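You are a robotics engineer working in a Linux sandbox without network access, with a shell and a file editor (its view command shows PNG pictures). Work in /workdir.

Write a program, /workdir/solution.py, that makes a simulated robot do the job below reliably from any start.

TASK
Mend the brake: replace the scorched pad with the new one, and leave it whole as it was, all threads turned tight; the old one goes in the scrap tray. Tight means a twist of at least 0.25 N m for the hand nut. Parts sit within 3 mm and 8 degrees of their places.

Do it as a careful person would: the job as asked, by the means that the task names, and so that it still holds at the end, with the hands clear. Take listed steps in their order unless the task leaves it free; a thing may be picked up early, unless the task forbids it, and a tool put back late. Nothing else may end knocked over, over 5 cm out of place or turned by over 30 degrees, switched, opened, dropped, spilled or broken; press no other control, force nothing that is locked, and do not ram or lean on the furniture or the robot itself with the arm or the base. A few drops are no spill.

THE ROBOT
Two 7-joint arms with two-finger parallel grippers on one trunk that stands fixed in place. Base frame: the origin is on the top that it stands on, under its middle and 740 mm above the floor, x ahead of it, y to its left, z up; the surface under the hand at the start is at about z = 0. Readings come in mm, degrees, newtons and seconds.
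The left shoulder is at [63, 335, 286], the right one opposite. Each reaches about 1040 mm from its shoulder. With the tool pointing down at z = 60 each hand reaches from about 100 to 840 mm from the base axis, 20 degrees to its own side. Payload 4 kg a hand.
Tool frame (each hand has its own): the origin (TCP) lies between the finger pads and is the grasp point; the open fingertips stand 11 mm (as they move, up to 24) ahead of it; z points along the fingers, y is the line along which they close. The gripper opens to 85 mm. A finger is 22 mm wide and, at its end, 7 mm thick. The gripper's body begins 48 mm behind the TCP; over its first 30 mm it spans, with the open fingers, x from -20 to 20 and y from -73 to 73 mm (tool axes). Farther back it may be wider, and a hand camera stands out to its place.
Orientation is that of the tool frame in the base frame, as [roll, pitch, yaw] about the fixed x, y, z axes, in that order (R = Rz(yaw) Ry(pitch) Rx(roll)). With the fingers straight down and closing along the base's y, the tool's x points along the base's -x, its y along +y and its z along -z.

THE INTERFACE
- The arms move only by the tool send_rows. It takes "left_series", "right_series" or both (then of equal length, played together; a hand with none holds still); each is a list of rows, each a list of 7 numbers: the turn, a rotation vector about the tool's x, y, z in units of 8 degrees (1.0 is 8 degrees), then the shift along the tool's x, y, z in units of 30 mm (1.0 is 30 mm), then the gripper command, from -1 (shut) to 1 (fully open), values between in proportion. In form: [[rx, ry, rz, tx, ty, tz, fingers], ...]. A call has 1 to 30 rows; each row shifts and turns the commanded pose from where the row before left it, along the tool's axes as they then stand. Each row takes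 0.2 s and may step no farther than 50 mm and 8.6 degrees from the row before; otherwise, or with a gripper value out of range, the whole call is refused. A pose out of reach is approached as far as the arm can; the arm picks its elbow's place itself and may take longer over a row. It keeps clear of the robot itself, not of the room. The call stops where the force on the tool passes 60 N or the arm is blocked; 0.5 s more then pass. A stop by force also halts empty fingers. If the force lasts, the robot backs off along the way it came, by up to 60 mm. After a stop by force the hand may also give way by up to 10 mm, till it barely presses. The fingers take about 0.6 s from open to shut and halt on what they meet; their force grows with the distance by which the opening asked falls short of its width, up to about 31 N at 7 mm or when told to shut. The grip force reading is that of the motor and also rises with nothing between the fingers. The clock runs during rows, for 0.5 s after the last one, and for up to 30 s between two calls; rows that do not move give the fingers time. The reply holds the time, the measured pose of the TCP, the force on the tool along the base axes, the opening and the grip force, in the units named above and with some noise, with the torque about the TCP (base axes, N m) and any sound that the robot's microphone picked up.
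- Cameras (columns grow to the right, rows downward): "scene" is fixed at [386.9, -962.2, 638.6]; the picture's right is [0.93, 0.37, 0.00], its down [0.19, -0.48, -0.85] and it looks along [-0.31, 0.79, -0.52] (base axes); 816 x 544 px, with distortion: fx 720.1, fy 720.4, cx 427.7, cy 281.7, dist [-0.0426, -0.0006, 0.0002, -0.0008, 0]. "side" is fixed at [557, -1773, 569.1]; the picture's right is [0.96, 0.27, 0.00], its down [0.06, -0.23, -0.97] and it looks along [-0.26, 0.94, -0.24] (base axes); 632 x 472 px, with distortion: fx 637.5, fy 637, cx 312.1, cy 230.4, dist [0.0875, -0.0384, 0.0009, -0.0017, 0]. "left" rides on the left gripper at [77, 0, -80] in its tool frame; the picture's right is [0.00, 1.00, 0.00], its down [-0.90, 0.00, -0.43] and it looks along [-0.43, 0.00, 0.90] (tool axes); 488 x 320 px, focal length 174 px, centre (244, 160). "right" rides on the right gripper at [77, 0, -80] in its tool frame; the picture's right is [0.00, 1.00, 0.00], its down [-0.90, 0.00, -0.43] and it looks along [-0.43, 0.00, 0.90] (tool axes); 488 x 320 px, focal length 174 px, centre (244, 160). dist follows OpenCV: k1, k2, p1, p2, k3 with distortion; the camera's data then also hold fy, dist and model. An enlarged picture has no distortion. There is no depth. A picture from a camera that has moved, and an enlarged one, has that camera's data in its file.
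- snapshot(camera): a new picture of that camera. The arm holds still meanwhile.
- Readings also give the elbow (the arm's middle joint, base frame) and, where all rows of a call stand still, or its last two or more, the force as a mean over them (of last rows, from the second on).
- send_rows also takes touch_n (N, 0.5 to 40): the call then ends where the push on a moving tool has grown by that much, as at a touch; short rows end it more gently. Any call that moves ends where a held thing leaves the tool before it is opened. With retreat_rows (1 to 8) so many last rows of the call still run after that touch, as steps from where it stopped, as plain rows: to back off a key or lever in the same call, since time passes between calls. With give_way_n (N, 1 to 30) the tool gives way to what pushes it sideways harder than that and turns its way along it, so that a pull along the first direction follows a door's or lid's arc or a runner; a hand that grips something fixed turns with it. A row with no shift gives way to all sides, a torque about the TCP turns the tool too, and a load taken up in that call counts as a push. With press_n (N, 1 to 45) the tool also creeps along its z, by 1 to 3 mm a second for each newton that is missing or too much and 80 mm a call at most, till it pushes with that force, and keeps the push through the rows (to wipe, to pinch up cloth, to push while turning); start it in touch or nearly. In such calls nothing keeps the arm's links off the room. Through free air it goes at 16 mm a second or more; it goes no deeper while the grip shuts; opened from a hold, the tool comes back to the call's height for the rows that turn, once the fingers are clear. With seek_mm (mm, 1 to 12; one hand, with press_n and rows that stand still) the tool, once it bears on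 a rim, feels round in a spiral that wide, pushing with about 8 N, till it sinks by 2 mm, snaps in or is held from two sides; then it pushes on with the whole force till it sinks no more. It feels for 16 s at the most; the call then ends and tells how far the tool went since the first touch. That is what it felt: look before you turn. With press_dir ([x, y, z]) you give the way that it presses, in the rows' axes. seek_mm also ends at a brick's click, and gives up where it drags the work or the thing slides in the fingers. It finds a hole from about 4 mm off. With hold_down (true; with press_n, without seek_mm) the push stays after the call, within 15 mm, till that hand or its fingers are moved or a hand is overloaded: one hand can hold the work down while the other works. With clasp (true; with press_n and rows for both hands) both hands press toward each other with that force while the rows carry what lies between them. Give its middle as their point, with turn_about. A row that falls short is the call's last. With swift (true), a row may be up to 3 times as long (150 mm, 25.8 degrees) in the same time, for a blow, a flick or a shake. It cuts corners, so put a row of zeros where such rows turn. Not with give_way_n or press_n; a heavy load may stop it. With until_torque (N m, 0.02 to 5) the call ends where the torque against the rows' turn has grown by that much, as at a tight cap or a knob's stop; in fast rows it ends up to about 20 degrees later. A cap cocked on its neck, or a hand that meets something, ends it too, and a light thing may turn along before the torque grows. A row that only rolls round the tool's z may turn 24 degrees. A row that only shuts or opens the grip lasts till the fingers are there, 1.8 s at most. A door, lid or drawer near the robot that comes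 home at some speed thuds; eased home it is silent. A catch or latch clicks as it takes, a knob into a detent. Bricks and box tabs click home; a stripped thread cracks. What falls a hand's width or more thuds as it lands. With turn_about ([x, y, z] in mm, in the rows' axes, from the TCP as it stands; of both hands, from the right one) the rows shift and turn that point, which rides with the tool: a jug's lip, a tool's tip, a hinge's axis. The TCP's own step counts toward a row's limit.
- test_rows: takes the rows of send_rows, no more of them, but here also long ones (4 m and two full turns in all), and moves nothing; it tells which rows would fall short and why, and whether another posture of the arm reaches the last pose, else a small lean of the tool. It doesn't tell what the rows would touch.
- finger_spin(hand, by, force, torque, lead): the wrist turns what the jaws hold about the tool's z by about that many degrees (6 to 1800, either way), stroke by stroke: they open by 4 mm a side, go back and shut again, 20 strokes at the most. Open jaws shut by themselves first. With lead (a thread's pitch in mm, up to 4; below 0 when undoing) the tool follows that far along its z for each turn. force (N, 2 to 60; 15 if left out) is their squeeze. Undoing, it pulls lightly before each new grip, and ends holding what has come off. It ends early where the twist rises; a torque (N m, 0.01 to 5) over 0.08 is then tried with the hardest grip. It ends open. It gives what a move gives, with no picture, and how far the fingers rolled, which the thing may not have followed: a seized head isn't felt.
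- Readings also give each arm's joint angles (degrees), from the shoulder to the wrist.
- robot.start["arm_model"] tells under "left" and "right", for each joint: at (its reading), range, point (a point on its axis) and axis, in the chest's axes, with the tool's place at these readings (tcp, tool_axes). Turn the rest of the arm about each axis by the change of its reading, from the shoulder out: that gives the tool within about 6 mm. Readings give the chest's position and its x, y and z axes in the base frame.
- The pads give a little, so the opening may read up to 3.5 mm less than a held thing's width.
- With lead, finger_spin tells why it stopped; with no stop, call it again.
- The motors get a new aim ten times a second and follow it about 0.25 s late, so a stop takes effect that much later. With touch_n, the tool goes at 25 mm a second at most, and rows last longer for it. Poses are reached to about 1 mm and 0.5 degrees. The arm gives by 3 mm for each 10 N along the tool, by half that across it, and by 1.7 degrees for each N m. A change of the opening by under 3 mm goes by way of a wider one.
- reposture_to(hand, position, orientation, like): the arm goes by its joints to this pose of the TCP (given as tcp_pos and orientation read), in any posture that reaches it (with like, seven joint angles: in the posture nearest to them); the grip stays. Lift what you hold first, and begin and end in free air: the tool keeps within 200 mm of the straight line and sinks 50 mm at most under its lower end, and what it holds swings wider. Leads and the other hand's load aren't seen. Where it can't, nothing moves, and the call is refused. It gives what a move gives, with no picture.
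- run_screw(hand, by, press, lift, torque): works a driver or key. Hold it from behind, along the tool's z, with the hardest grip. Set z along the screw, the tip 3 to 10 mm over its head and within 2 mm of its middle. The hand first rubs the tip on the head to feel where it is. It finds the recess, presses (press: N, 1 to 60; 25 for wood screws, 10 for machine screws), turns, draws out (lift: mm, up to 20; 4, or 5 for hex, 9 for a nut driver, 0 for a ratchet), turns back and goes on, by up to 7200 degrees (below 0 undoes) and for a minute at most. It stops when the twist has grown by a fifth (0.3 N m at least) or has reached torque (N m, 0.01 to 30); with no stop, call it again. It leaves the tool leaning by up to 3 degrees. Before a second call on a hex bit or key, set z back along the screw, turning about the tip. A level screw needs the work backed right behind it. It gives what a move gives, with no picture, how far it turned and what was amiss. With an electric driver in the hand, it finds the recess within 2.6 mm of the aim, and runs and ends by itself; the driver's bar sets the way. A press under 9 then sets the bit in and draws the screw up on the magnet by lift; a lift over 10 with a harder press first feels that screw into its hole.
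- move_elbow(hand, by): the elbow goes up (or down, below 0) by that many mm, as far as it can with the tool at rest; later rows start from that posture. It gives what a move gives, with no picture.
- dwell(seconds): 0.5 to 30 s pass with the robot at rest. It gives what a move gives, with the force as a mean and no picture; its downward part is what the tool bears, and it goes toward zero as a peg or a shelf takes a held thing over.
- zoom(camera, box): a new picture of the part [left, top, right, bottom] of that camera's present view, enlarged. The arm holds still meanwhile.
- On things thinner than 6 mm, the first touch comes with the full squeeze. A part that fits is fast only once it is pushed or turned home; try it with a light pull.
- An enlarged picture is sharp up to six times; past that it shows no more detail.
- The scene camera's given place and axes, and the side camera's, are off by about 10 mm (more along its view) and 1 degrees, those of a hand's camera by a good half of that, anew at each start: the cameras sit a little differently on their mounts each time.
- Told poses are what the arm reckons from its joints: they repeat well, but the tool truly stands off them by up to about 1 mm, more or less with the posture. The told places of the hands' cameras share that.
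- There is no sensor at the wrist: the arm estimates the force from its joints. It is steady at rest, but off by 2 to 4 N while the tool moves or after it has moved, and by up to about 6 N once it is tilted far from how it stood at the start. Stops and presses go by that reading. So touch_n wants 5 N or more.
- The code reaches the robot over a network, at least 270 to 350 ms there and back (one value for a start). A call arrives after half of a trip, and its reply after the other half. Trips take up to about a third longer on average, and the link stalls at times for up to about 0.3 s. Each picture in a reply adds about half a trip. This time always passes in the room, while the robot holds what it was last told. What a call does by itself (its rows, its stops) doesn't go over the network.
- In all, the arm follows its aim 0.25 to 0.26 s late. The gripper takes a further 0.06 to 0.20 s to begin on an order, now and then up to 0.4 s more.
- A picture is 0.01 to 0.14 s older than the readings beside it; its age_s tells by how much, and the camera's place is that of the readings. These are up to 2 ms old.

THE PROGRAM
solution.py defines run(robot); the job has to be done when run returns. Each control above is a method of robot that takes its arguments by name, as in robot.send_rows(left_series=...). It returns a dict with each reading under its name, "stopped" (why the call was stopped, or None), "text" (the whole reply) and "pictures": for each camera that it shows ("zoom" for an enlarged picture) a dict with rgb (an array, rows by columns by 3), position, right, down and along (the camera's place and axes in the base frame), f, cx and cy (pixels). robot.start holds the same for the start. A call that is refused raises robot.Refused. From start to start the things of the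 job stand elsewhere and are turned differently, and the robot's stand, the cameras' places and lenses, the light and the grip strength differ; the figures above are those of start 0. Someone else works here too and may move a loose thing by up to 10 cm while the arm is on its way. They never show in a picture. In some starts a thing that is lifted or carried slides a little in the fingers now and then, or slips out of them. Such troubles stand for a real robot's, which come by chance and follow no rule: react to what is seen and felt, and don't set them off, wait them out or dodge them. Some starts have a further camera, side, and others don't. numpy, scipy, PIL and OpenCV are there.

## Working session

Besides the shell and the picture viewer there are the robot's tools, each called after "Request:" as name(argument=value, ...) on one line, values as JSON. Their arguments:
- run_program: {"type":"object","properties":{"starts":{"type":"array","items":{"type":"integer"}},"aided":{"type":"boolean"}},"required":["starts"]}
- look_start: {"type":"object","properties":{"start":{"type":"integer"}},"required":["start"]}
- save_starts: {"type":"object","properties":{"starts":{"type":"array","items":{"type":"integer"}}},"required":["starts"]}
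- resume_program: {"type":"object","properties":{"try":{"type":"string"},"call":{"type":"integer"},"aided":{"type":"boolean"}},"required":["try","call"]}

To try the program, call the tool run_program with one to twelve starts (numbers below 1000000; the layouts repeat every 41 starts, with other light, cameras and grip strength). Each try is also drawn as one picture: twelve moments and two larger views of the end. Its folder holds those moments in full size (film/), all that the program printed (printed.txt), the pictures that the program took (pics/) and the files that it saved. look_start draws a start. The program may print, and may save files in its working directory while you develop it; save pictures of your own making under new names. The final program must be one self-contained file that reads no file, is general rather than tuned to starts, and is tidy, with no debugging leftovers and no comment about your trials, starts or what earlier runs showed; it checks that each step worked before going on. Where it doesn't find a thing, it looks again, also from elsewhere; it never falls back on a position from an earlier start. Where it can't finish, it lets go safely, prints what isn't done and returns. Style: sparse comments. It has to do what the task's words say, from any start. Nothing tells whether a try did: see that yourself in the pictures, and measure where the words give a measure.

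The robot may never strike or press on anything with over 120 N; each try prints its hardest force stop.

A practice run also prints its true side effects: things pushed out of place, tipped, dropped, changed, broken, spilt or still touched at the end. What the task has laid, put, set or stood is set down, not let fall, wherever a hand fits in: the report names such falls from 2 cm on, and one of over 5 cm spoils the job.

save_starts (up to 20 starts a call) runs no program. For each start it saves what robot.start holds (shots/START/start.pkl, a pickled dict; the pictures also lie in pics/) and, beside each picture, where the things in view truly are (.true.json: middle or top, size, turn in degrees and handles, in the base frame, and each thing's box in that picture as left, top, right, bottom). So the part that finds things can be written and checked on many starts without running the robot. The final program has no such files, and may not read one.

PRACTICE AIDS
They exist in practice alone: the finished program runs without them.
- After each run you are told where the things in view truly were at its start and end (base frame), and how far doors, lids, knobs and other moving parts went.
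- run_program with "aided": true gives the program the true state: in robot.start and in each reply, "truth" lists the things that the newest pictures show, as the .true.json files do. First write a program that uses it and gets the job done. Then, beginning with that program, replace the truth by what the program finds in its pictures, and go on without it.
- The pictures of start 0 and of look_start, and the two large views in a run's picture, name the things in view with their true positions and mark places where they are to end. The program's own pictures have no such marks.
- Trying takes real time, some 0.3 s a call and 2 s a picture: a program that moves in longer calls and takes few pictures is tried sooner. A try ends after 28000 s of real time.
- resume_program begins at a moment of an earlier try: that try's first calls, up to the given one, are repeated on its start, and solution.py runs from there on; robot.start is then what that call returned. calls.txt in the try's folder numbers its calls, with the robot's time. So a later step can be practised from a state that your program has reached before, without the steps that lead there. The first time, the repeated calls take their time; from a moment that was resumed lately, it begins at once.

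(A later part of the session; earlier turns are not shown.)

Request:
run_program(starts=[39,40,35,26,20,27,21,4,2,7,37,12], aided=true)

```text
start 39: the program ran to its end; ended at 616 s after 272 calls; force stops 0; side effects: none; picture: runs/035_start39/film.png
truly, at the start (base frame, mm): new pad middle [155.0, -29.0, 10.0], turned -119.0 degrees; pad middle [50.0, -106.0, 32.0], turned 90.0 degrees; pad middle [50.0, -194.0, 32.0], turned 90.0 degrees; pad middle [88.0, -172.0, 32.0], turned 90.0 degrees; pressure plate middle [50.0, -150.0, 52.0], turned 90.0 degrees; brake spring middle [50.0, -150.0, 73.0], turned 90.0 degrees; thrust collar middle [50.0, -150.0, 88.0], turned 90.0 degrees; hand nut middle [50.0, -150.0, 102.0], turned 90.0 degrees; scorched pad middle [88.0, -128.0, 32.0], turned 90.0 degrees; scrap tray top [155.0, 98.0, 4.0], turned -39.0 degrees
truly, at the end (base frame, mm): new pad middle [88.0, -128.0, 32.0], turned -145.0 degrees; pad middle [50.0, -106.0, 32.0], turned 90.0 degrees; pad middle [50.0, -194.0, 32.0], turned 90.0 degrees; pad middle [88.0, -172.0, 32.0], turned 90.0 degrees; pressure plate middle [50.0, -150.0, 52.0], turned 171.0 degrees; brake spring middle [50.0, -150.0, 73.0], turned -40.0 degrees; thrust collar middle [51.0, -150.0, 88.0], turned 76.0 degrees; hand nut middle [50.0, -150.0, 102.0], turned 167.0 degrees; scorched pad middle [140.0, 92.0, 14.0], turned 116.0 degrees; scrap tray top [155.0, 98.0, 4.0], turned -39.0 degrees; scrap tray middle [155.0, 98.0, 15.0], turned -39.0 degrees; leaflet middle [-182.0, -12.0, 133.0], turned 91.0 degrees
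[36] Setback: the hand nut is not in sight.
[92] Setback: the thrust collar slipped out of the fingers.
[128] Setback: the brake spring slipped out of the fingers.
[272] The brake is mended.

start 40: the program ran to its end; ended at 656 s after 280 calls; force stops 0; side effects: none; picture: runs/035_start40/film.png
truly, at the start (base frame, mm): new pad middle [339.0, -259.0, 10.0], turned 133.0 degrees; pad middle [172.0, -243.0, 32.0], turned -45.0 degrees; pad middle [184.0, -201.0, 32.0], turned -45.0 degrees; pad middle [110.0, -181.0, 32.0], turned -45.0 degrees; pad middle [99.0, -224.0, 32.0], turned -45.0 degrees; pressure plate middle [141.0, -212.0, 52.0], turned -45.0 degrees; brake spring middle [141.0, -212.0, 73.0], turned -45.0 degrees; thrust collar middle [141.0, -212.0, 88.0], turned -45.0 degrees; hand nut middle [141.0, -212.0, 102.0], turned -45.0 degrees; scorched pad middle [130.0, -255.0, 32.0], turned -45.0 degrees; scrap tray top [264.0, -490.0, 4.0], turned 47.0 degrees; scrap tray middle [264.0, -490.0, 15.0], turned 47.0 degrees; leaflet middle [240.0, 41.0, 133.0], turned -45.0 degrees
truly, at the end (base frame, mm): new pad middle [130.0, -255.0, 32.0], turned 159.0 degrees; pad middle [172.0, -243.0, 32.0], turned -45.0 degrees; pad middle [184.0, -201.0, 32.0], turned -45.0 degrees; pad middle [110.0, -181.0, 32.0], turned -45.0 degrees; pad middle [99.0, -223.0, 32.0], turned -45.0 degrees; pressure plate middle [142.0, -212.0, 52.0], turned -60.0 degrees; brake spring middle [141.0, -213.0, 73.0], turned -45.0 degrees; thrust collar middle [142.0, -212.0, 88.0], turned -19.0 degrees; hand nut middle [141.0, -212.0, 102.0], turned 13.0 degrees; scorched pad middle [265.0, -494.0, 14.0], turned -45.0 degrees; scrap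 tray top [264.0, -490.0, 4.0], turned 47.0 degrees; scrap tray middle [264.0, -490.0, 15.0], turned 47.0 degrees; leaflet middle [240.0, 41.0, 133.0], turned -45.0 degrees
[85] Setback: the hand nut slipped out of the fingers.
[127] Setback: the thrust collar slipped out of the fingers.
[280] The brake is mended.

start 35: the program ran to its end; ended at 749 s after 325 calls; force stops 0; side effects: none; picture: runs/035_start35/film.png
truly, at the start (base frame, mm): new pad middle [61.0, 243.0, 10.0], turned -63.0 degrees; pad middle [181.0, 252.0, 32.0], turned -135.0 degrees; pad middle [224.0, 240.0, 32.0], turned -135.0 degrees; pad middle [243.0, 314.0, 32.0], turned -135.0 degrees; pad middle [201.0, 325.0, 32.0], turned -135.0 degrees; pressure plate middle [212.0, 283.0, 52.0], turned -135.0 degrees; brake spring middle [212.0, 283.0, 73.0], turned -135.0 degrees; thrust collar middle [212.0, 283.0, 88.0], turned -135.0 degrees; hand nut middle [212.0, 283.0, 102.0], turned -135.0 degrees; scorched pad middle [170.0, 294.0, 32.0], turned -135.0 degrees; scrap tray top [78.0, 122.0, 4.0], turned -147.0 degrees; leaflet middle [458.0, 211.0, 133.0], turned -122.0 degrees; scrap tray middle [78.0, 122.0, 15.0], turned -147.0 degrees
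truly, at the end (base frame, mm): new pad middle [170.0, 294.0, 32.0], turned -13.0 degrees; pad middle [181.0, 252.0, 32.0], turned -135.0 degrees; pad middle [243.0, 314.0, 32.0], turned -135.0 degrees; pad middle [201.0, 325.0, 32.0], turned -135.0 degrees; pressure plate middle [212.0, 282.0, 52.0], turned -174.0 degrees; brake spring middle [212.0, 283.0, 73.0], turned -134.0 degrees; thrust collar middle [212.0, 283.0, 88.0], turned -135.0 degrees; hand nut middle [212.0, 283.0, 102.0], turned 23.0 degrees; scorched pad middle [80.0, 120.0, 14.0], turned -154.0 degrees; scrap tray top [78.0, 122.0, 4.0], turned -147.0 degrees; scrap tray middle [78.0, 122.0, 15.0], turned -147.0 degrees; leaflet middle [459.0, 211.0, 133.0], turned -122.0 degrees
[115] Setback: the pressure plate slipped out of the fingers.
[229] Setback: the hand nut slipped out of the fingers.
[251] Setback: the hand nut is not where it should be.
[325] The brake is mended.

start 26: the program ran to its end; ended at 695 s after 295 calls; force stops 0; side effects: none; picture: runs/035_start26/film.png
truly, at the start (base frame, mm): new pad middle [185.0, 152.0, 10.0], turned -165.0 degrees; pad middle [50.0, -106.0, 32.0], turned 90.0 degrees; pad middle [88.0, -172.0, 32.0], turned 90.0 degrees; pressure plate middle [50.0, -150.0, 52.0], turned 90.0 degrees; brake spring middle [50.0, -150.0, 73.0], turned 90.0 degrees; thrust collar middle [50.0, -150.0, 88.0], turned 90.0 degrees; hand nut middle [50.0, -150.0, 102.0], turned 90.0 degrees; scorched pad middle [88.0, -128.0, 32.0], turned 90.0 degrees; scrap tray top [194.0, -12.0, 4.0], turned -149.0 degrees
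truly, at the end (base frame, mm): new pad middle [88.0, -128.0, 32.0], turned 79.0 degrees; pad middle [50.0, -106.0, 32.0], turned 90.0 degrees; pad middle [88.0, -172.0, 32.0], turned 90.0 degrees; pressure plate middle [50.0, -150.0, 52.0], turned 11.0 degrees; brake spring middle [50.0, -151.0, 73.0], turned 85.0 degrees; thrust collar middle [50.0, -150.0, 88.0], turned 107.0 degrees; hand nut middle [50.0, -150.0, 102.0], turned 137.0 degrees; scorched pad middle [195.0, -18.0, 14.0], turned 86.0 degrees; scrap tray top [194.0, -12.0, 4.0], turned -149.0 degrees; scrap tray middle [194.0, -12.0, 15.0], turned -149.0 degrees
[130] Setback: the scorched pad slipped out of the fingers.
[195] Setback: the pressure plate slipped out of the fingers.
[295] The brake is mended.

start 20: the program ran to its end; ended at 939 s after 481 calls; force stops 0; side effects: fb spring on the floor; picture: runs/035_start20/film.png
truly, at the start (base frame, mm): new pad middle [173.0, -124.0, 10.0], turned -169.0 degrees; pad middle [50.0, -106.0, 32.0], turned 90.0 degrees; pressure plate middle [50.0, -150.0, 52.0], turned 90.0 degrees; brake spring middle [50.0, -150.0, 73.0], turned 90.0 degrees; thrust collar middle [50.0, -150.0, 88.0], turned 90.0 degrees; hand nut middle [50.0, -150.0, 102.0], turned 90.0 degrees; scorched pad middle [88.0, -128.0, 32.0], turned 90.0 degrees; scrap tray top [156.0, 20.0, 4.0], turned -133.0 degrees; scrap tray middle [156.0, 20.0, 15.0], turned -133.0 degrees
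truly, at the end (base frame, mm): new pad middle [88.0, -128.0, 32.0], turned -154.0 degrees; pad middle [50.0, -106.0, 32.0], turned 90.0 degrees; pad middle [12.0, -128.0, 32.0], turned 90.0 degrees; pad middle [88.0, -172.0, 32.0], turned 90.0 degrees; pressure plate middle [50.0, -150.0, 53.0], turned 105.0 degrees; brake spring middle [678.0, -146.0, -723.0], turned -100.0 degrees; thrust collar middle [-59.0, -280.0, 5.0], turned 15.0 degrees; hand nut middle [189.0, -189.0, 9.0], turned 169.0 degrees; scorched pad middle [154.0, 17.0, 14.0], turned 176.0 degrees; scrap tray top [156.0, 20.0, 4.0], turned -133.0 degrees; scrap tray middle [156.0, 20.0, 15.0], turned -133.0 degrees; leaflet middle [-207.0, -150.0, 133.0], turned 87.0 degrees
[143] Setback: the new pad slipped out of the fingers.
[209] Setback: the brake spring slipped out of the fingers.
[236] Setback: the brake spring is not to be found.
[267] Setback: the brake spring is not to be found.
[296] Setback: the brake spring is not to be found.
[325] Setback: the brake spring is not to be found.
[354] Setback: the brake spring is not to be found.
[385] Setback: the brake spring is not to be found.
[418] Setback: the brake spring is not to be found.
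[448] Setback: the brake spring is not to be found.
[479] Setback: the brake spring is not to be found.
[479] Not done: put in the brake spring; put in the thrust collar; screw the hand nut tight; check the scrap tray; move the hand clear

start 27: the program ran to its end; ended at 704 s after 313 calls; force stops 0; side effects: none; picture: runs/035_start27/film.png
truly, at the start (base frame, mm): new pad middle [215.0, -124.0, 10.0], turned -84.0 degrees; pad middle [117.0, -134.0, 32.0], turned -45.0 degrees; pad middle [75.0, -146.0, 32.0], turned -45.0 degrees; pad middle [64.0, -188.0, 32.0], turned -45.0 degrees; pressure plate middle [106.0, -177.0, 52.0], turned -45.0 degrees; brake spring middle [106.0, -177.0, 73.0], turned -45.0 degrees; thrust collar middle [106.0, -177.0, 88.0], turned -45.0 degrees; hand nut middle [106.0, -177.0, 102.0], turned -45.0 degrees; scrap tray top [254.0, -420.0, 4.0], turned -26.0 degrees; leaflet middle [385.0, -16.0, 133.0], turned -62.0 degrees; scrap tray middle [254.0, -420.0, 15.0], turned -26.0 degrees
truly, at the end (base frame, mm): new pad middle [94.0, -219.0, 32.0], turned -64.0 degrees; pad middle [137.0, -208.0, 32.0], turned -45.0 degrees; pad middle [117.0, -134.0, 32.0], turned -45.0 degrees; pad middle [75.0, -146.0, 32.0], turned -45.0 degrees; pad middle [64.0, -188.0, 32.0], turned -45.0 degrees; pressure plate middle [106.0, -177.0, 52.0], turned -34.0 degrees; brake spring middle [107.0, -177.0, 73.0], turned -28.0 degrees; thrust collar middle [106.0, -177.0, 88.0], turned 153.0 degrees; hand nut middle [106.0, -177.0, 102.0], turned 2.0 degrees; scorched pad middle [253.0, -415.0, 14.0], turned -58.0 degrees; scrap tray top [254.0, -420.0, 4.0], turned -26.0 degrees; scrap tray middle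 [254.0, -420.0, 15.0], turned -26.0 degrees; leaflet middle [385.0, -16.0, 133.0], turned -62.0 degrees
[116] Setback: the pressure plate slipped out of the fingers.
[153] Setback: the new pad slipped out of the fingers.
[227] Setback: the thrust collar slipped out of the fingers.
[313] The brake is mended.

start 21: the program ran to its end; ended at 657 s after 290 calls; force stops 0; side effects: none; picture: runs/035_start21/film.png
truly, at the start (base frame, mm): new pad middle [174.0, -279.0, 10.0], turned 152.0 degrees; pad middle [102.0, -173.0, 32.0], turned -45.0 degrees; pad middle [40.0, -110.0, 32.0], turned -45.0 degrees; pad middle [28.0, -153.0, 32.0], turned -45.0 degrees; pressure plate middle [71.0, -141.0, 52.0], turned -45.0 degrees; brake spring middle [71.0, -141.0, 73.0], turned -45.0 degrees; thrust collar middle [71.0, -141.0, 88.0], turned -45.0 degrees; hand nut middle [71.0, -141.0, 102.0], turned -45.0 degrees; scorched pad middle [59.0, -184.0, 32.0], turned -45.0 degrees; scrap tray top [325.0, -311.0, 4.0], turned -45.0 degrees; scrap tray middle [325.0, -311.0, 15.0], turned -45.0 degrees; leaflet middle [242.0, 40.0, 133.0], turned -44.0 degrees
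truly, at the end (base frame, mm): new pad middle [59.0, -184.0, 32.0], turned 132.0 degrees; pad middle [102.0, -173.0, 32.0], turned -45.0 degrees; pad middle [39.0, -110.0, 32.0], turned -45.0 degrees; pad middle [28.0, -152.0, 32.0], turned -46.0 degrees; pressure plate middle [71.0, -141.0, 52.0], turned -42.0 degrees; brake spring middle [70.0, -142.0, 73.0], turned -46.0 degrees; thrust collar middle [70.0, -142.0, 88.0], turned -50.0 degrees; hand nut middle [71.0, -141.0, 102.0], turned 3.0 degrees; scorched pad middle [325.0, -315.0, 14.0], turned -40.0 degrees; scrap tray top [325.0, -311.0, 4.0], turned -45.0 degrees; scrap tray middle [325.0, -311.0, 15.0], turned -45.0 degrees; leaflet middle [242.0, 40.0, 133.0], turned -44.0 degrees
[96] Setback: the thrust collar slipped out of the fingers.
[142] Setback: the scorched pad slipped out of the fingers.
[159] Setback: the fingers did not get hold of the scorched pad.
[290] The brake is mended.

start 4: the program ran to its end; ended at 719 s after 319 calls; force stops 0; side effects: none; picture: runs/035_start4/film.png
truly, at the start (base frame, mm): new pad middle [368.0, -346.0, 10.0], turned 86.0 degrees; pad middle [243.0, -314.0, 32.0], turned -45.0 degrees; pad middle [255.0, -271.0, 32.0], turned -45.0 degrees; pressure plate middle [212.0, -283.0, 52.0], turned -45.0 degrees; brake spring middle [212.0, -283.0, 73.0], turned -45.0 degrees; thrust collar middle [212.0, -283.0, 88.0], turned -45.0 degrees; hand nut middle [212.0, -283.0, 102.0], turned -45.0 degrees; scorched pad middle [201.0, -325.0, 32.0], turned -45.0 degrees; scrap tray top [467.0, -453.0, 4.0], turned -45.0 degrees; leaflet middle [381.0, -88.0, 133.0], turned -29.0 degrees; scrap tray middle [467.0, -453.0, 15.0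], turned -45.0 degrees
truly, at the end (base frame, mm): new pad middle [201.0, -325.0, 32.0], turned 27.0 degrees; pad middle [243.0, -314.0, 32.0], turned -46.0 degrees; pad middle [255.0, -271.0, 32.0], turned -45.0 degrees; pressure plate middle [212.0, -283.0, 52.0], turned -18.0 degrees; brake spring middle [212.0, -283.0, 73.0], turned -113.0 degrees; thrust collar middle [212.0, -283.0, 88.0], turned -45.0 degrees; hand nut middle [212.0, -283.0, 102.0], turned 156.0 degrees; scorched pad middle [468.0, -450.0, 14.0], turned 12.0 degrees; scrap tray top [467.0, -453.0, 4.0], turned -45.0 degrees; leaflet middle [381.0, -88.0, 133.0], turned -29.0 degrees; scrap tray middle [467.0, -453.0, 15.0], turned -45.0 degrees
[83] Setback: the hand nut slipped out of the fingers.
[115] Setback: the brake spring slipped out of the fingers.
[163] Setback: the new pad slipped out of the fingers.
[192] Setback: the pressure plate is not where it should be.
[319] The brake is mended.

start 2: the program ran to its end; ended at 645 s after 296 calls; force stops 0; side effects: none; picture: runs/035_start2/film.png
truly, at the start (base frame, mm): new pad middle [183.0, -79.0, 10.0], turned -158.0 degrees; pad middle [150.0, 6.0, 32.0], turned -90.0 degrees; pad middle [188.0, 28.0, 32.0], turned -90.0 degrees; pressure plate middle [150.0, 50.0, 52.0], turned -90.0 degrees; brake spring middle [150.0, 50.0, 73.0], turned -90.0 degrees; thrust collar middle [150.0, 50.0, 88.0], turned -90.0 degrees; hand nut middle [150.0, 50.0, 102.0], turned -90.0 degrees; scorched pad middle [112.0, 28.0, 32.0], turned -90.0 degrees; scrap tray top [210.0, -250.0, 4.0], turned -90.0 degrees; leaflet middle [476.0, -12.0, 133.0], turned -102.0 degrees; scrap tray middle [210.0, -250.0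, 15.0], turned -90.0 degrees
truly, at the end (base frame, mm): new pad middle [112.0, 28.0, 32.0], turned 133.0 degrees; pad middle [150.0, 6.0, 32.0], turned -90.0 degrees; pad middle [188.0, 28.0, 32.0], turned -90.0 degrees; pressure plate middle [150.0, 50.0, 52.0], turned 30.0 degrees; brake spring middle [149.0, 50.0, 73.0], turned -90.0 degrees; thrust collar middle [150.0, 50.0, 88.0], turned -123.0 degrees; hand nut middle [150.0, 50.0, 102.0], turned -42.0 degrees; scorched pad middle [209.0, -256.0, 14.0], turned -8.0 degrees; scrap tray top [210.0, -250.0, 4.0], turned -90.0 degrees; scrap tray middle [210.0, -250.0, 15.0], turned -90.0 degrees; leaflet middle [476.0, -12.0, 133.0], turned -102.0 degrees
[131] Setback: the scorched pad slipped out of the fingers.
[158] Setback: the new pad is not where it should be.
[224] Setback: the thrust collar is not where it should be.
[296] The brake is mended.

start 7: the program ran to its end; ended at 750 s after 332 calls; force stops 0; side effects: none; picture: runs/035_start7/film.png
truly, at the start (base frame, mm): new pad middle [363.0, 327.0, 10.0], turned 89.0 degrees; pad middle [255.0, 271.0, 32.0], turned -135.0 degrees; pad middle [243.0, 314.0, 32.0], turned -135.0 degrees; pad middle [201.0, 325.0, 32.0], turned -135.0 degrees; pressure plate middle [212.0, 283.0, 52.0], turned -135.0 degrees; brake spring middle [212.0, 283.0, 73.0], turned -135.0 degrees; thrust collar middle [212.0, 283.0, 88.0], turned -135.0 degrees; hand nut middle [212.0, 283.0, 102.0], turned -135.0 degrees; scrap tray top [131.0, 120.0, 4.0], turned 85.0 degrees; leaflet middle [466.0, 93.0, 133.0], turned -148.0 degrees
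truly, at the end (base frame, mm): new pad middle [169.0, 295.0, 32.0], turned 22.0 degrees; pad middle [255.0, 271.0, 32.0], turned -135.0 degrees; pad middle [243.0, 314.0, 32.0], turned -135.0 degrees; pad middle [201.0, 326.0, 32.0], turned -135.0 degrees; pressure plate middle [212.0, 282.0, 52.0], turned 93.0 degrees; brake spring middle [212.0, 283.0, 73.0], turned -137.0 degrees; thrust collar middle [213.0, 283.0, 88.0], turned -147.0 degrees; hand nut middle [212.0, 283.0, 102.0], turned -91.0 degrees; scorched pad middle [133.0, 123.0, 14.0], turned -124.0 degrees; scrap tray top [131.0, 120.0, 4.0], turned 85.0 degrees; scrap tray middle [131.0, 120.0, 15.0], turned 85.0 degrees; leaflet middle [466.0, 93.0, 133.0], turned -148.0 degrees
[38] Setback: the hand nut is not in sight.
[147] Setback: the new pad slipped out of the fingers.
[176] Setback: the pressure plate is not where it should be.
[228] Setback: the brake spring slipped out of the fingers.
[273] Setback: the hand nut slipped out of the fingers.
[332] The brake is mended.

start 37: the program ran to its end; ended at 739 s after 332 calls; force stops 0; side effects: none; picture: runs/035_start37/film.png
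truly, at the start (base frame, mm): new pad middle [197.0, -452.0, 10.0], turned -92.0 degrees; pad middle [243.0, -314.0, 32.0], turned -45.0 degrees; pad middle [223.0, -240.0, 32.0], turned -45.0 degrees; pad middle [181.0, -252.0, 32.0], turned -45.0 degrees; pad middle [170.0, -294.0, 32.0], turned -45.0 degrees; pressure plate middle [212.0, -283.0, 52.0], turned -45.0 degrees; brake spring middle [212.0, -283.0, 73.0], turned -45.0 degrees; thrust collar middle [212.0, -283.0, 88.0], turned -45.0 degrees; hand nut middle [212.0, -283.0, 102.0], turned -45.0 degrees; scorched pad middle [201.0, -325.0, 32.0], turned -45.0 degrees; scrap tray top [372.0, -393.0, 4.0], turned 129.0 degrees; leaflet middle [406.0, -69.0, 133.0], turned -56.0 degrees; scrap tray middle [372.0, -393.0, 15.0], turned 129.0 degrees
truly, at the end (base frame, mm): new pad middle [200.0, -326.0, 32.0], turned -119.0 degrees; pad middle [243.0, -314.0, 32.0], turned -45.0 degrees; pad middle [255.0, -272.0, 32.0], turned -45.0 degrees; pad middle [223.0, -240.0, 32.0], turned -45.0 degrees; pad middle [181.0, -252.0, 32.0], turned -45.0 degrees; pad middle [170.0, -294.0, 32.0], turned -45.0 degrees; pressure plate middle [212.0, -283.0, 52.0], turned 57.0 degrees; brake spring middle [213.0, -283.0, 73.0], turned -40.0 degrees; thrust collar middle [212.0, -283.0, 88.0], turned -84.0 degrees; hand nut middle [212.0, -283.0, 102.0], turned -161.0 degrees; scorched pad middle [371.0, -393.0, 14.0], turned -26.0 degrees; scrap tray top [372.0, -393.0, 4.0], turned 129.0 degrees; scrap tray middle [372.0, -393.0, 15.0], turned 129.0 degrees; leaflet middle [406.0, -69.0, 133.0], turned -56.0 degrees
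[82] Setback: the hand nut slipped out of the fingers.
[106] Setback: the thrust collar slipped out of the fingers.
[121] Setback: the brake spring slipped out of the fingers.
[177] Setback: the scorched pad slipped out of the fingers.
[332] The brake is mended.

start 12: the program ran to its end; ended at 943 s after 466 calls; force stops 0; side effects: none; picture: runs/035_start12/film.png
truly, at the start (base frame, mm): new pad middle [227.0, 22.0, 10.0], turned -146.0 degrees; pad middle [150.0, 106.0, 32.0], turned -90.0 degrees; pad middle [188.0, 128.0, 32.0], turned -90.0 degrees; pad middle [150.0, 194.0, 32.0], turned -90.0 degrees; pad middle [112.0, 172.0, 32.0], turned -90.0 degrees; pressure plate middle [150.0, 150.0, 52.0], turned -90.0 degrees; brake spring middle [150.0, 150.0, 73.0], turned -90.0 degrees; thrust collar middle [150.0, 150.0, 88.0], turned -90.0 degrees; hand nut middle [150.0, 150.0, 102.0], turned -90.0 degrees; scorched pad middle [112.0, 128.0, 32.0], turned -90.0 degrees; scrap tray top [210.0, -150.0, 4.0], turned -90.0 degrees; leaflet middle [476.0, 195.0, 133.0], turned -77.0 degrees; scrap tray middle [210.0, -150.0, 15.0], turned -90.0 degrees
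truly, at the end (base frame, mm): new pad middle [112.0, 128.0, 32.0], turned -123.0 degrees; pad middle [150.0, 106.0, 32.0], turned -87.0 degrees; pad middle [188.0, 128.0, 32.0], turned -90.0 degrees; pad middle [188.0, 172.0, 32.0], turned -90.0 degrees; pad middle [150.0, 194.0, 32.0], turned -90.0 degrees; pad middle [112.0, 172.0, 32.0], turned -90.0 degrees; pressure plate middle [150.0, 150.0, 53.0], turned -136.0 degrees; brake spring middle [149.0, 150.0, 73.0], turned 24.0 degrees; thrust collar middle [150.0, 150.0, 88.0], turned -103.0 degrees; hand nut middle [271.0, 310.0, 9.0], turned 113.0 degrees; scorched pad middle [212.0, -148.0, 14.0], turned -124.0 degrees; scrap tray top [210.0, -150.0, 4.0], turned -90.0 degrees; leaflet middle [476.0, 195.0, 133.0], turned -77.0 degrees
[110] Setback: the brake spring slipped out of the fingers.
[229] Setback: the hand nut slipped out of the fingers.
[253] Setback: the hand nut is not where it should be.
[299] Setback: the hand nut does not come to rest there.
[323] Setback: the hand nut does not come to rest there.
[346] Setback: the hand nut does not come to rest there.
[369] Setback: the hand nut does not come to rest there.
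[392] Setback: the hand nut does not come to rest there.
[415] Setback: the hand nut does not come to rest there.
[439] Setback: the hand nut does not come to rest there.
[462] Setback: the hand nut does not come to rest there.
[462] Not done: screw the hand nut tight; check the scrap tray; move the hand clear
```

```bash
cd /workdir; dev/L 035_start12 226 325 210 | grep -v "test:"
```

```text
[228 486] send r 1 [288.8, 149.3, 142.8] [-179.8 -0.2 150. ] F [-2.5, -1.7, 1.9] w 0.00 
[228 486] DROP hand nut [289.2 149. 126.8]
[229 488] send r 1 [288.8, 149.3, 142.8] [-179.8 -0.2 150. ] F [-1.8, -1.9, 1.8] w 57.20 
[229 488] PRINT Setback: the hand nut slipped out of the fingers.
[231 491] send r 7 [249.6, 147.7, 299.8] [179.7 -0.1 150. ] F [-1.3, -2.3, 1.8] w 57.20 
[232 491] vote 1 [array([276., 114.]), array([ 222., -162.])]
[234 496] send r 15 [315.8, -6.2, 189.8] [-179.9 -0.1 60.2] F [-2.4, -1.2, 0.8] w 57.20 
[237 500] send r 13 [236.1, -45.4, 189.5] [179.7 -0.1 150.1] F [-1.7, -2.1, 0.2] w 57.20 
[238 500] tumbled hand nut 5731 -> 4 [276.5 117.6 9.3] tilt 177/-93 [276.5 117.4 9.6] tilt 177/-80 met 0.71 1.00 0.60 1.00 0.69 1.00 0.56 1.00 true ([278.0, 117.0, 9.0], 180, -104.0)
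[240 511] send r 28 [285.3, 112.1, 60.1] [-180. 36.3 -33. ] F [-1.4, 1.2, 0.6] w 57.20 
[241 511] shifted hand nut [276.5 117.6 9. ] 12.00 -> [274.9 117.7 9. ] tilt 180/-93 met 0.62 0.95 true ([278.0, 117.0, 9.0], 180, -104.0)
[242 512] send r 1 [282.7, 113.4, 60.7] [-180. 36.2 -33. ] F [-2.0, -0.4, -0.5] w 57.20 
[243 515] send r 10 {'touch_n': 8.0} [282.4, 112.8, 22.4] [-180. 36.2 -33. ] F [-1.6, 0.6, 0.3] w 57.20 
[243 515] felt 22.08 0.32 None None
[244 517] send r 1 [283.2, 113.4, 24.6] [180. 36.1 -32.9] F [-1.7, 0.3, 4.0] w 41.60 
[244 517] HOLD right hand nut [ 1.7 0. 18.1] 144.00 41.60
[245 520] send r 8 {'touch_n': 22} [282.6, 113.4, 60.7] [-180. 36.2 -33. ] F [-2.0, 0.6, -1.0] w 41.60 
[246 523] move r 0 {'by': 300} [282.8, 113.3, 60.9] [-179.9 36.2 -33. ] F [-1.9, 0.9, -0.8] w 41.60 ['right hand out of reach, approached as far as the arm can: row 1']
[248 531] send r 30 [295.9, 155.5, 206.3] [-179.9 -60.1 119.7] F [-0.8, 1.2, -0.7] w 41.60 
[249 533] send r 4 [296.3, 156.3, 66.3] [-180. -60.3 119.9] F [-1.6, 0.7, -1.4] w 41.60 
[250 536] send r 16 {'touch_n': 7} [295.6, 156.5, 26.9] [179.7 -60.1 120.3] F [-0.9, 0.1, -1.3] w 41.60 EL 55 95 321 ["stopped in row 13 (right hand): touch
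[250 536] felt 2.60 24.30 hand nut [287.3 170.8 19.3]
[251 537] MOVED hand nut [289.0, 170.0, 21.0] [281.0, 167.0, 21.0] last seen 250
[251 537] send r 1 [295.7, 156.4, 26.8] [179.8 -60.2 120.2] F [-0.7, -0.1, -0.8] w 56.80 EL 55 95 321 
[252 539] send r 3 [295.9, 155.6, 66.6] [179.7 -60.1 120.3] F [-1.8, 1.1, -0.8] w 56.80 
[253 539] shifted hand nut [287.3 170.8 9. ] 20 -> None met 0.27 0.58 true ([284.0, 169.0, 21.0], 90, 30.0)
[253 539] PRINT Setback: the hand nut is not where it should be.
[254 544] move r 0 {'by': 300} [296.2, 155.7, 66.5] [179.8 -60.1 120.2] F [-0.8, -0.1, -1.5] w 56.80 ['right hand out of reach, approached as far as the arm can: row 1']
[256 548] send r 14 [287.5, 209.3, 299.5] [-180. -0.4 120.1] F [-1.3, -0.5, 0.7] w 56.80 
[257 548] vote 1 [array([288., 168.]), array([ 216., -168.])]
[259 553] send r 11 [327.9, 48.0, 189.5] [-180. -0.1 60.1] F [-3.7, -1.3, -0.2] w 56.80 
[262 558] send r 13 [247.8, 48.2, 189.8] [179.7 0.1 150.4] F [-2.4, -2.0, -0.5] w 56.80 
[263 558] tumbled hand nut 5293 -> 3 [281.8 171.3 22.9] tilt 86/-61 [281.7 170.1 19.6] tilt 78/-57 met 0.41 0.81 0.38 0.94 0.50 0.84 0.37 0.91 true ([284.0, 169.0, 21.0], 90, 30.0)
[265 568] send r 30 [286.5, 163.4, 131.1] [-179.9 36. -60.9] F [-2.0, -0.9, 0.1] w 56.80 
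[266 570] send r 2 [286.8, 163.3, 71.2] [-179.9 36. -60.9] F [-1.4, 0.4, -1.0] w 56.80 
[267 570] shifted hand nut [281.8 171.3 20. ] 12.00 -> [281.3 173.7 20. ] tilt 90/-61 met 0.55 0.97 true ([284.0, 169.0, 21.0], 90, 30.0)
[268 572] send r 1 [285.8, 166.4, 71.4] [-179.9 35.9 -60.8] F [-1.3, -0.2, 0.0] w 56.80 
[269 574] send r 10 {'touch_n': 8.0} [285.6, 166.7, 33.2] [-179.9 36. -60.8] F [-1.2, 1.0, 1.4] w 56.80 
[269 574] felt 33.08 0.12 None None
[270 576] send r 1 [285.2, 166.8, 34.2] [-179.9 36. -60.8] F [-1.0, 1.1, 0.6] w 41.60 
[270 576] HOLD right hand nut [ 1.9 0. 16.2] 54.00 41.60
[271 579] send r 8 {'touch_n': 22} [285.0, 166.6, 71.5] [-179.8 36. -60.8] F [-0.4, 0.4, -1.2] w 41.60 
[272 581] move r 0 {'by': 300} [285.3, 166.6, 71.6] [-179.8 36. -60.8] F [-1.0, 0.3, -0.4] w 41.60 ['right hand out of reach, approached as far as the arm can: row 1']
[274 588] send r 30 [286.0, 165.5, 151.0] [179.5 -54.3 128. ] F [-1.3, 0.4, -1.0] w 41.60 
[275 590] send r 7 [295.0, 48.6, 54.2] [179.7 -54.3 120.2] F [-1.9, 0.4, -0.8] w 41.60 
[276 594] send r 13 {'touch_n': 7} [296.2, 48.8, 22.5] [179.8 -54.2 120.1] F [-0.4, 0.4, 0.0] w 41.60 ["stopped in row 11 (right hand): touch
[276 594] felt 2.95 19.55 hand nut [289.1 61.1 14.6]
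[277 595] send r 1 [295.6, 48.0, 22.4] [179.7 -54.2 120.2] F [-0.9, 0.3, -1.3] w 57.60 
[278 596] send r 3 [295.5, 47.5, 54.8] [179.7 -54.1 120.2] F [-1.2, -1.2, -1.4] w 57.60 
[279 596] shifted hand nut [289.1 61.1 9. ] 20 -> [290.8 55.1 9. ] tilt 0/0 met 0.56 1.00 true ([289.0, 58.0, 9.0], 180, -118.0)
[280 602] move r 0 {'by': 300} [295.5, 47.9, 54.8] [179.8 -54.3 120.1] F [-1.9, 0.2, -0.8] w 57.60 ['right hand out of reach, approached as far as the arm can: row 1']
[282 605] send r 8 [290.7, 56.0, 63.4] [179.8 -0.2 120. ] F [-2.2, -0.8, -0.3] w 57.60 
[283 605] shifted hand nut [290.8 55.1 9. ] 12.00 -> [288.5 57.8 9. ] tilt 0/0 met 0.47 0.99 true ([289.0, 58.0, 9.0], 180, -118.0)
[284 606] send r 1 [288.4, 58.3, 63.3] [179.9 -0.2 120. ] F [-1.7, -1.3, 0.3] w 57.60 
[285 609] send r 10 {'touch_n': 8.0} [288.8, 58.1, 24.5] [179.9 -0.2 120. ] F [-1.8, -0.9, 0.1] w 57.60 
[285 609] felt 25.17 -0.67 None None
[286 611] send r 1 [288.8, 58.2, 24.8] [179.9 -0.2 120. ] F [-1.2, -0.9, -0.3] w 41.60 
[286 611] HOLD right hand nut [-0.3 -0. 15.8] -0.00 41.60
[287 613] send r 8 {'touch_n': 22} [288.7, 58.0, 62.7] [179.9 -0.2 120. ] F [-2.2, -0.4, -1.2] w 41.60 
[288 615] move r 0 {'by': 300} [288.6, 58.2, 62.9] [179.9 -0.2 120. ] F [-2.1, 0.0, -1.9] w 41.60 ['right hand out of reach, approached as far as the arm can: row 1']
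[290 618] send r 8 [149.0, 149.0, 143.0] [179.8 0. 154.4] F [-2.0, -0.3, 0.1] w 41.60 
[291 621] send r 6 {'touch_n': 9} [148.8, 149.7, 120.5] [179.7 0. 154.4] F [-1.9, -1.4, -0.6] w 41.60 
[291 621] felt 120.80 -0.30 hand nut [149.1 149.7 104.7]
[292 625] send r 14 [148.9, 149.8, 117.5] [-179.8 -0.3 4.2] F [-0.5, -0.1, 4.6] w 41.60 EL 355 614 25 
[293 627] send r 4 [148.4, 149.0, 122.5] [-179.8 -0.2 4.4] F [-1.6, -1.2, -0.4] w 41.60 EL 357 613 28 
[293 627] HOLD right hand nut [-0. 0. 6.5] 0.00 41.60
[294 628] send r 1 [148.5, 149.2, 134.3] [-179.8 -0.2 4.5] F [-1.5, -0.8, -0.9] w 41.60 EL 362 613 33 
[295 630] move r 0 {'by': 300} [148.7, 149.7, 133.9] [-179.8 -0.2 4.5] F [-3.4, -1.1, -0.9] w 41.60 ['right hand out of reach, approached as far as the arm can: row 1']
[297 635] send r 16 [168.6, 9.5, 52.4] [-180. -0.1 60.1] F [-1.1, -1.4, -2.1] w 41.60 
[298 637] send r 13 {'touch_n': 7} [168.9, 10.4, 24.8] [-180. -0.1 60.1] F [-1.3, -2.2, 0.1] w 41.60 ["stopped in row 9 (right hand): touch
[298 637] felt 1.50 23.30 hand nut [168.9 10.4 18.3]
[299 638] send r 2 [168.1, 9.9, 53.2] [-180. -0.1 60.1] F [-2.2, -1.9, -0.6] w 41.60 
[299 638] PRINT Setback: the hand nut does not come to rest there.
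[301 643] send r 14 [198.4, 289.7, 55.3] [179.9 -0.1 75. ] F [-2.8, -1.1, -0.4] w 41.60 
[302 646] send r 14 {'touch_n': 7} [198.2, 290.6, 24.8] [179.9 -0.2 74.9] F [-2.9, -1.3, 0.9] w 41.60 ["stopped in row 11 (right hand): touch
[302 646] felt 1.50 23.30 hand nut [198.2 290.6 18.3]
[303 647] send r 1 [198.2, 290.6, 24.8] [179.9 -0.2 75. ] F [-3.0, -0.1, 0.3] w 57.60 
[304 649] send r 2 [198.4, 289.4, 53.3] [179.9 -0.2 75. ] F [-2.6, -1.4, -1.0] w 57.60 
[305 649] shifted hand nut [198.2 290.6 9. ] 20 -> [198.2 290. 9. ] tilt 0/0 met 0.43 0.86 true ([200.0, 291.0, 9.0], 180, -162.0)
[307 651] send r 2 [198.1, 290.9, 63.2] [179.9 -0.2 74.9] F [-2.2, -2.0, 0.8] w 57.60 
[308 651] shifted hand nut [198.2 290. 9. ] 12.00 -> [198.6 290.2 9. ] tilt 0/0 met 0.48 0.85 true ([200.0, 291.0, 9.0], 180, -162.0)
[309 653] send r 1 [199.2, 290.2, 63.0] [179.9 -0.2 74.9] F [-2.7, -1.7, -0.4] w 57.60 
[310 655] send r 10 {'touch_n': 8.0} [198.8, 290.1, 25.4] [179.9 -0.1 75. ] F [-1.9, -1.7, 0.2] w 57.60 
[310 655] felt 25.17 0.23 None None
[311 657] send r 1 [198.5, 290.2, 25.4] [179.9 -0.2 75. ] F [-1.3, -1.4, 0.4] w 41.60 
[311 657] HOLD right hand nut [-0.1 0. 16.4] -0.00 41.60
[312 660] send r 8 {'touch_n': 22} [198.9, 290.3, 62.8] [179.9 -0.2 75. ] F [-2.3, -2.1, -0.6] w 41.60 
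[314 664] send r 14 [148.3, 148.7, 143.6] [179.6 -0.1 154.6] F [-2.7, -1.0, 0.6] w 41.60 
[315 666] send r 6 {'touch_n': 9} [149.2, 149.1, 120.4] [179.7 0. 154.5] F [-0.7, -1.5, 0.2] w 41.60 
[315 666] felt 121.40 -1.00 hand nut [149.3 149.1 104. ]
[316 670] send r 14 [149.5, 149.3, 117.8] [-179.6 -0.2 4.4] F [0.4, -2.5, 7.9] w 41.60 
[317 671] send r 4 [148.4, 148.8, 122.1] [-179.5 -0.2 4.7] F [-1.9, -1.5, -1.6] w 41.60 
[317 671] HOLD right hand nut [-0. 0. 6.8] 0.00 41.60
[318 672] send r 1 [148.6, 148.6, 133.2] [-179.5 -0.2 4.7] F [-2.4, -1.5, -0.8] w 41.60 
[319 674] move r 0 {'by': 300} [148.5, 149.0, 133.1] [-179.5 -0.1 4.7] F [-1.6, -1.6, -1.1] w 41.60 ['right hand out of reach, approached as far as the arm can: row 1']
[321 678] send r 15 [199.4, 289.3, 53.2] [180. -0.3 60.1] F [-2.2, -0.9, 0.3] w 41.60 
[322 681] send r 13 {'touch_n': 7} [199.3, 290.4, 25.3] [180. -0.3 60.2] F [-2.1, -1.8, -0.1] w 41.60 ["stopped in row 10 (right hand): touch
[322 681] felt 1.80 23.50 hand nut [199.3 290.4 18.5]
[323 682] send r 2 [198.2, 289.3, 53.3] [180. -0.2 60.2] F [-3.5, -1.7, -0.3] w 41.60 
[323 682] PRINT Setback: the hand nut does not come to rest there.
[325 685] send r 7 [298.6, 69.9, 52.7] [-179.8 -0.4 45.2] F [-2.1, -2.4, -0.8] w 41.60 
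```

```bash
cd /workdir && dev/L 035_start39 20 44 210 | grep -v "test:"; echo; dev/L 035_start7 24 46 210 | grep -v "test:"; sed -n 330,449p src/b_vision.py
```

```text
[21 30] send l 16 [48.9, -150.1, 303.9] [-180. 0. 23.6] F [0.5, 0.0, 0.0] w 85.10 
[24 30] align [ 47. -144.6 -0.8] 0.87
[24 30] align [ 46.5 -155.6 -0.5] 0.90
[24 30] align [ 57.4 -151.3 -0.4] 0.84
[24 30] room [ 46.5 -155.6 89.5] leaflet [-186.9 -17.8 91.9] reach [530.8 339.4 561.2 229. ]
[24 30] STEP find_tray
[24 30] vote 13 [array([162., 90.]), array([114., 144.])]
[24 30] align [148.8 101.6 141. ] 0.97
[24 30] align [155.1 102.8 140.1] 0.73
[24 30] align [150. 79.3 139.5] 0.79
[24 30] align [158.7 86.1 142.1] 0.81
[24 30] align [133.5 114.1 141.2] 0.67
[24 30] align [134.9 119.9 140.7] 0.58
[24 30] align [110.3 108.5 151.4] 0.62
[24 30] align [ 92.1 172.7 136.6] 0.57
[24 30] STEP find_new_pad
[26 42] send l 6 [46.0, 44.6, 299.8] [-180. -0.2 0.2] F [0.4, -0.7, 0.5] w 85.10 
[27 42] vote 9 [array([156., -30.]), array([ -18., -186.])]
[29 46] send l 4 [76.9, 50.2, 189.8] [-179.7 -0.2 0.3] F [0.5, -0.2, 0.3] w 85.10 
[32 49] send l 6 [116.2, -110.8, 189.7] [-179.6 -0.2 0.3] F [0.4, 0.3, 0.2] w 85.10 
[33 49] tumbled new pad 3541 -> 10 [158.6 -32.6 11.2] tilt 0/0 [158.5 -32.7 11.1] tilt 0/0 met 0.64 1.00 0.65 1.00 0.50 0.97 0.67 1.00 true ([155.0, -29.0, 10.0], 0, -119.0)
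[33 49] STEP make_room
[33 49] STEP g
[35 56] send l 4 [46.5, -156.4, 163.3] [-179.9 -0.1 0.2] F [0.6, 0.5, 0.6] w 57.10 EL 259 230 60 
[36 56] shifted hand nut [ 46.5 -155.6 102. ] 10 -> None met 0.42 0.98 true ([50.0, -150.0, 102.0], 0, 90.0)
[36 56] PRINT Setback: the hand nut is not in sight.
[38 58] send l 1 [46.9, -155.7, 163.7] [-180. 0. 0.2] F [0.4, 0.0, 0.8] w 57.10 
[39 58] shifted hand nut [ 46.5 -155.6 102. ] 10 -> [ 54. -151.5 102. ] tilt 0/0 met 0.44 1.00 true ([50.0, -150.0, 102.0], 0, 90.0)
[41 66] send l 29 [46.9, -156.1, 162.7] [ 180. 0.1 -179.8] F [0.8, -0.3, 1.2] w 57.10 
[42 66] shifted hand nut [ 46.5 -155.6 102. ] 10 -> [ 49.2 -148.7 102. ] tilt 0/0 met 0.63 0.98 true ([50.0, -150.0, 102.0], 0, 90.0)
[42 66] centred [ 51.6 -150.1 89.5] [-3.9 -2.6 -5. ] ([50.0, -150.0, 102.0], 0, 90.0)
[42 66] STEP take_off hand nut
[44 68] send l 3 [51.8, -149.9, 164.3] [-180. 0.1 -165.9] F [0.2, -0.6, 0.5] w 57.10 

[26 39] align [209.5 283.4 45. ] 0.89
[26 39] align [210.9 284.7 45.1] 0.93
[26 39] align [211.6 282.7 44.9] 0.92
[26 39] room [210.9 284.7 225.1] leaflet [ 464.9 91.5 -147.4] reach [586.6 455.9 586.7 231.8]
[26 39] STEP find_tray
[26 39] vote 13 [array([126., 120.]), array([102., 54.])]
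[26 39] align [130.2 117.8 85.3] 0.77
[26 39] align [130.6 120.6 85.3] 0.89
[26 39] align [129.3 118.5 85.5] 0.84
[26 39] align [130.4 120.6 85.2] 0.75
[26 39] align [132.5 123.4 85. ] 0.98
[26 39] align [133. 120.9 84.2] 0.81
[26 39] align [106.6 31.2 174.5] 0.48
[26 39] align [127.4 82.3 85.9] 0.31
[26 39] align [136.2 32.5 174.9] 0.74
[26 39] align [130.1 82.6 85.9] 0.48
[26 39] STEP find_new_pad
[28 53] send r 7 [210.8, 83.8, 300.5] [-179.8 0. -0.3] F [-0.1, 3.5, 1.5] w 85.10 
[29 53] vote 9 [array([360., 330.]), array([312., 276.])]
[31 58] send r 8 [280.4, 250.3, 191.0] [-180. 0. -0.3] F [0.8, 2.9, -0.5] w 85.10 
[34 62] send r 13 [240.4, 290.0, 189.8] [179.7 0. 89.8] F [0.5, 2.0, 0.3] w 85.10 
[35 62] tumbled new pad 3140 -> 9 [362.8 328.6 10.3] tilt 0/0 [362.8 328.6 10.3] tilt 0/0 met 0.66 0.99 0.69 1.00 0.66 0.99 0.69 1.00 true ([363.0, 327.0, 10.0], 0, 89.0)
[35 62] STEP make_room
[35 62] STEP g
[37 69] send r 5 [211.7, 284.5, 162.9] [-179.9 0. 119.8] F [0.7, 0.5, -1.0] w 57.30 
[38 69] shifted hand nut [210.9 284.7 102. ] 10 -> None met 0.42 0.98 true ([212.0, 283.0, 102.0], 0, -135.0)
[38 69] PRINT Setback: the hand nut is not in sight.
[40 72] send r 2 [211.6, 284.6, 162.9] [-179.9 -0.1 119.8] F [0.3, 1.5, -1.1] w 57.30 
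[41 72] shifted hand nut [210.9 284.7 102. ] 10 -> [211.4 282.6 102. ] tilt 0/0 met 0.59 1.00 true ([212.0, 283.0, 102.0], 0, -135.0)
[43 77] send r 19 [211.2, 284.3, 163.1] [-180. 0.2 -15.3] F [0.3, 3.8, 0.3] w 57.30 
[44 77] shifted hand nut [210.9 284.7 102. ] 10 -> [210.2 283.2 102. ] tilt 0/0 met 0.67 0.98 true ([212.0, 283.0, 102.0], 0, -135.0)
[44 77] centred [210.9 283.1 225.1] [ 0.4 4.1 -14. ] ([212.0, 283.0, 102.0], 0, -135.0)
[44 77] STEP take_off hand nut
[46 80] send r 4 [211.0, 283.9, 163.5] [-179.8 0.2 -44. ] F [0.1, 3.3, -1.3] w 57.30 
    for view in views:
        score = look(view, spots).reshape(total.shape)
        slack, trust, peak = (13, 0.6, 0.05) if view.fixed else (5, 1.0, 0.3)
        total += trust * (ndimage.maximum_filter(score, slack) + peak * score)
    total = ndimage.gaussian_filter(total, 0.8).ravel() * (likely(spots) if likely else 1)
    found = []
    while len(found) < count and total.max() > 0.12:
        found.append(spots[total.argmax()])
        total[norm(spots - found[-1]) < 70] = 0
    return found


def find_leaflet(views, brake):
    """The leaflet's [x, y, yaw], by its white face and its rim, and the share of the rim that shows there."""
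    rim, along = outline(LEAFLET_FACE, 9)
    normal = np.cross(LEAFLET_FACE[1] - LEAFLET_FACE[0], LEAFLET_FACE[3] - LEAFLET_FACE[0])
    inward = np.cross(normal / norm(normal), along)
    close = [view for view in views if not view.fixed]
    pales = [np.log(cv2.GaussianBlur(cv2.dilate(view.rgb.min(2), np.ones((3, 3))), (0, 0), 1) + 0.06) for view in views]

    def placed(points, places):
        return points @ turned(places[:, 2]).transpose(0, 2, 1) + (places * [1, 1, 0])[:, None]

    def paleness(places, margin):
        total, borders = 0, [placed(rim + s * margin * inward, places) for s in (1, -1)]
        for view, pale in zip(views, pales):
            inner, outer = map(view.project, borders)
            face = view.read(pale, inner)
            step = np.clip(face - view.read(pale, outer), -0.15, 0.4)
            step *= np.where(step > 0, np.clip((face - np.percentile(pale, 97) + 0.5) / 0.3, 0, 1), 1)
            total += (step * view.read(view.free, inner) * view.read(view.free, outer)).mean(1)
        return total

    def edginess(places, blur):
        total, points, ahead = 0, placed(rim, places), placed(rim + along, places)
        for view in close:
            uv = view.project(points)
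            total += (view.edge(uv, view.project(ahead) - uv, blur) * view.read(view.free, uv)).mean(1)
        return total

    def best(places, score, count):
        scores = np.concatenate([score(some) for some in np.array_split(places, len(places) // 4000 + 1)])
        return places[np.argsort(-scores)[:count]]

    def around(places, *extent):
        return np.unique((places[:, None] + square(*extent)).reshape(-1, 3), axis=0)

    places = square(480, 24, np.arange(0.0, 360, 6))
    places = places[(places * level(places[:, 2] + 90)).sum(1) > 130] + at(brake).round()
    places = best(places, lambda some: paleness(some, 24), 400)
    places = best(around(places, 16, 8, span(4, 2)), lambda some: paleness(some, 14) + edginess(some, 2.0), 30)
    place, = best(around(places, 6, 2, span(1, 0.5)), lambda some: paleness(some, 9) + 2 * edginess(some, 0.8), 1)
    axes, origin, met = fit(close, LEAFLET, turned(place[2]), at(place), np.array([5, 5, 0, 0, 0, 2]), (3, 2))
    return at(origin, bearing(axes[:, 0])), met


def bench_reach(views, brake, side, known):
    """How far the bench is seen to go on from the brake, to one side, beyond the points known to be on it."""
    out, across = level(brake[2] + side), level(brake[2] + side + 90)
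    known = known - at(brake)
    offsets = np.arange((known @ out).max(), (known @ out).max() + 450, 6)
    along = np.linspace(max((known @ across).min(), -350), min((known @ across).max(), 350), 50)
    lines = at(brake) + offsets[:, None, None] * out + along[:, None] * across
    in_sight, edge = np.zeros((2, len(offsets)), bool)
    for view in views:
        inner, outer = (view.project(lines + s * out) for s in (-10, 10))
        seen = view.read(view.free, inner) * view.read(view.free, outer) > 0.99
        steps = view.read(view.tone, inner) - view.read(view.tone, outer)
        for i in np.flatnonzero(seen.sum(1) >= 20):
            in_sight[i] = True
            edge[i] |= norm(np.median(steps[i, seen[i]], 0)) > 0.2
    return offsets[np.argmax(np.r_[(edge | ~in_sight)[:-1], True])]


def measure_tray(view, near):
    """The tray's [x, y, yaw], and how well it shows there."""
    place, met = align(view, TRAY, near, 24, 4, np.arange(0.0, 180, 5))
    return place, met * view.share("red", in_base(TRAY.points * [0.88, 0.88, 1], place)) ** 3


def colour_shares(views, part, colour, axes, middles):
    return [view.share(colour, middles[..., None, :] + core(part) @ axes.T) for view in views]


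def best_fits(views, part, turns, middles, step, freedom, count):
    """The best of these poses of a part, made exact."""
    body = body_of(part)
    tinted = [0.2 + np.mean(colour_shares(views, part, part.colour, axes, middles), 0) for axes in turns]
    scores = search(views, body, turns, middles, step) * tinted
    spins = turned(np.arange(max(part.lobes, 1)) * 360.0 / max(part.lobes, 1) ** 2)
    for turn in np.argsort(-scores.max(1))[:count]:
        axes, middle, _ = fit(views, body, turns[turn], middles[scores[turn].argmax()], freedom, (7, 4))
        axes, middle = best_pose(views, body, axes @ spins, middle + square(1, 1), 1)
        yield fit(views, body, axes, middle, freedom, (4, 2.5, 2.5))[:2]


def evidence(view, part, axes, middle):
    """How well a view, within its own error, shows a part's edges and its outline."""
    body, middles = body_of(part), middle + square(1.5, 0.5) @ view.axes.T
    scores = search([view], body, [axes], middles, 0)[0]
    return scores.max(), view.silhouette(body.points @ axes.T + middles[scores.argmax()])


def measure_shifted(view, part, lie, half):
    """The lie of a part that has at most been shifted by `half`; None if it is not there."""
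    (axes, middle), = best_fits([view], part, [lie.axes], square(half, 2) + lie.middle, 2, FLAT, 1)
    colours = [part.colour] + ["steel"] * (part.colour == "black")      # black glares from straight above
    tinted = max(colour_shares([view], part, colour, axes, middle)[0] for colour in colours)
    if evidence(view, part, axes, middle)[0] * min(tinted / 0.3, 1) > 0.42:
        return Lie(middle, lie.tilt, lie.towards)
    return None


def boss_on_top(views, middle):
    """Whether a nut that lies flat shows the ring of its boss, as it does when upside down."""
    ring = circle(NUT.barrels[0][0], NUT.half, 40)
    points = (middle + square(1.5, 0.5, span(4, 1)))[:, None] + ring
    return np.mean([view.contour(points, np.cross(UP, ring) / 15, 0.8).max() for view in views]) > 0.39
```

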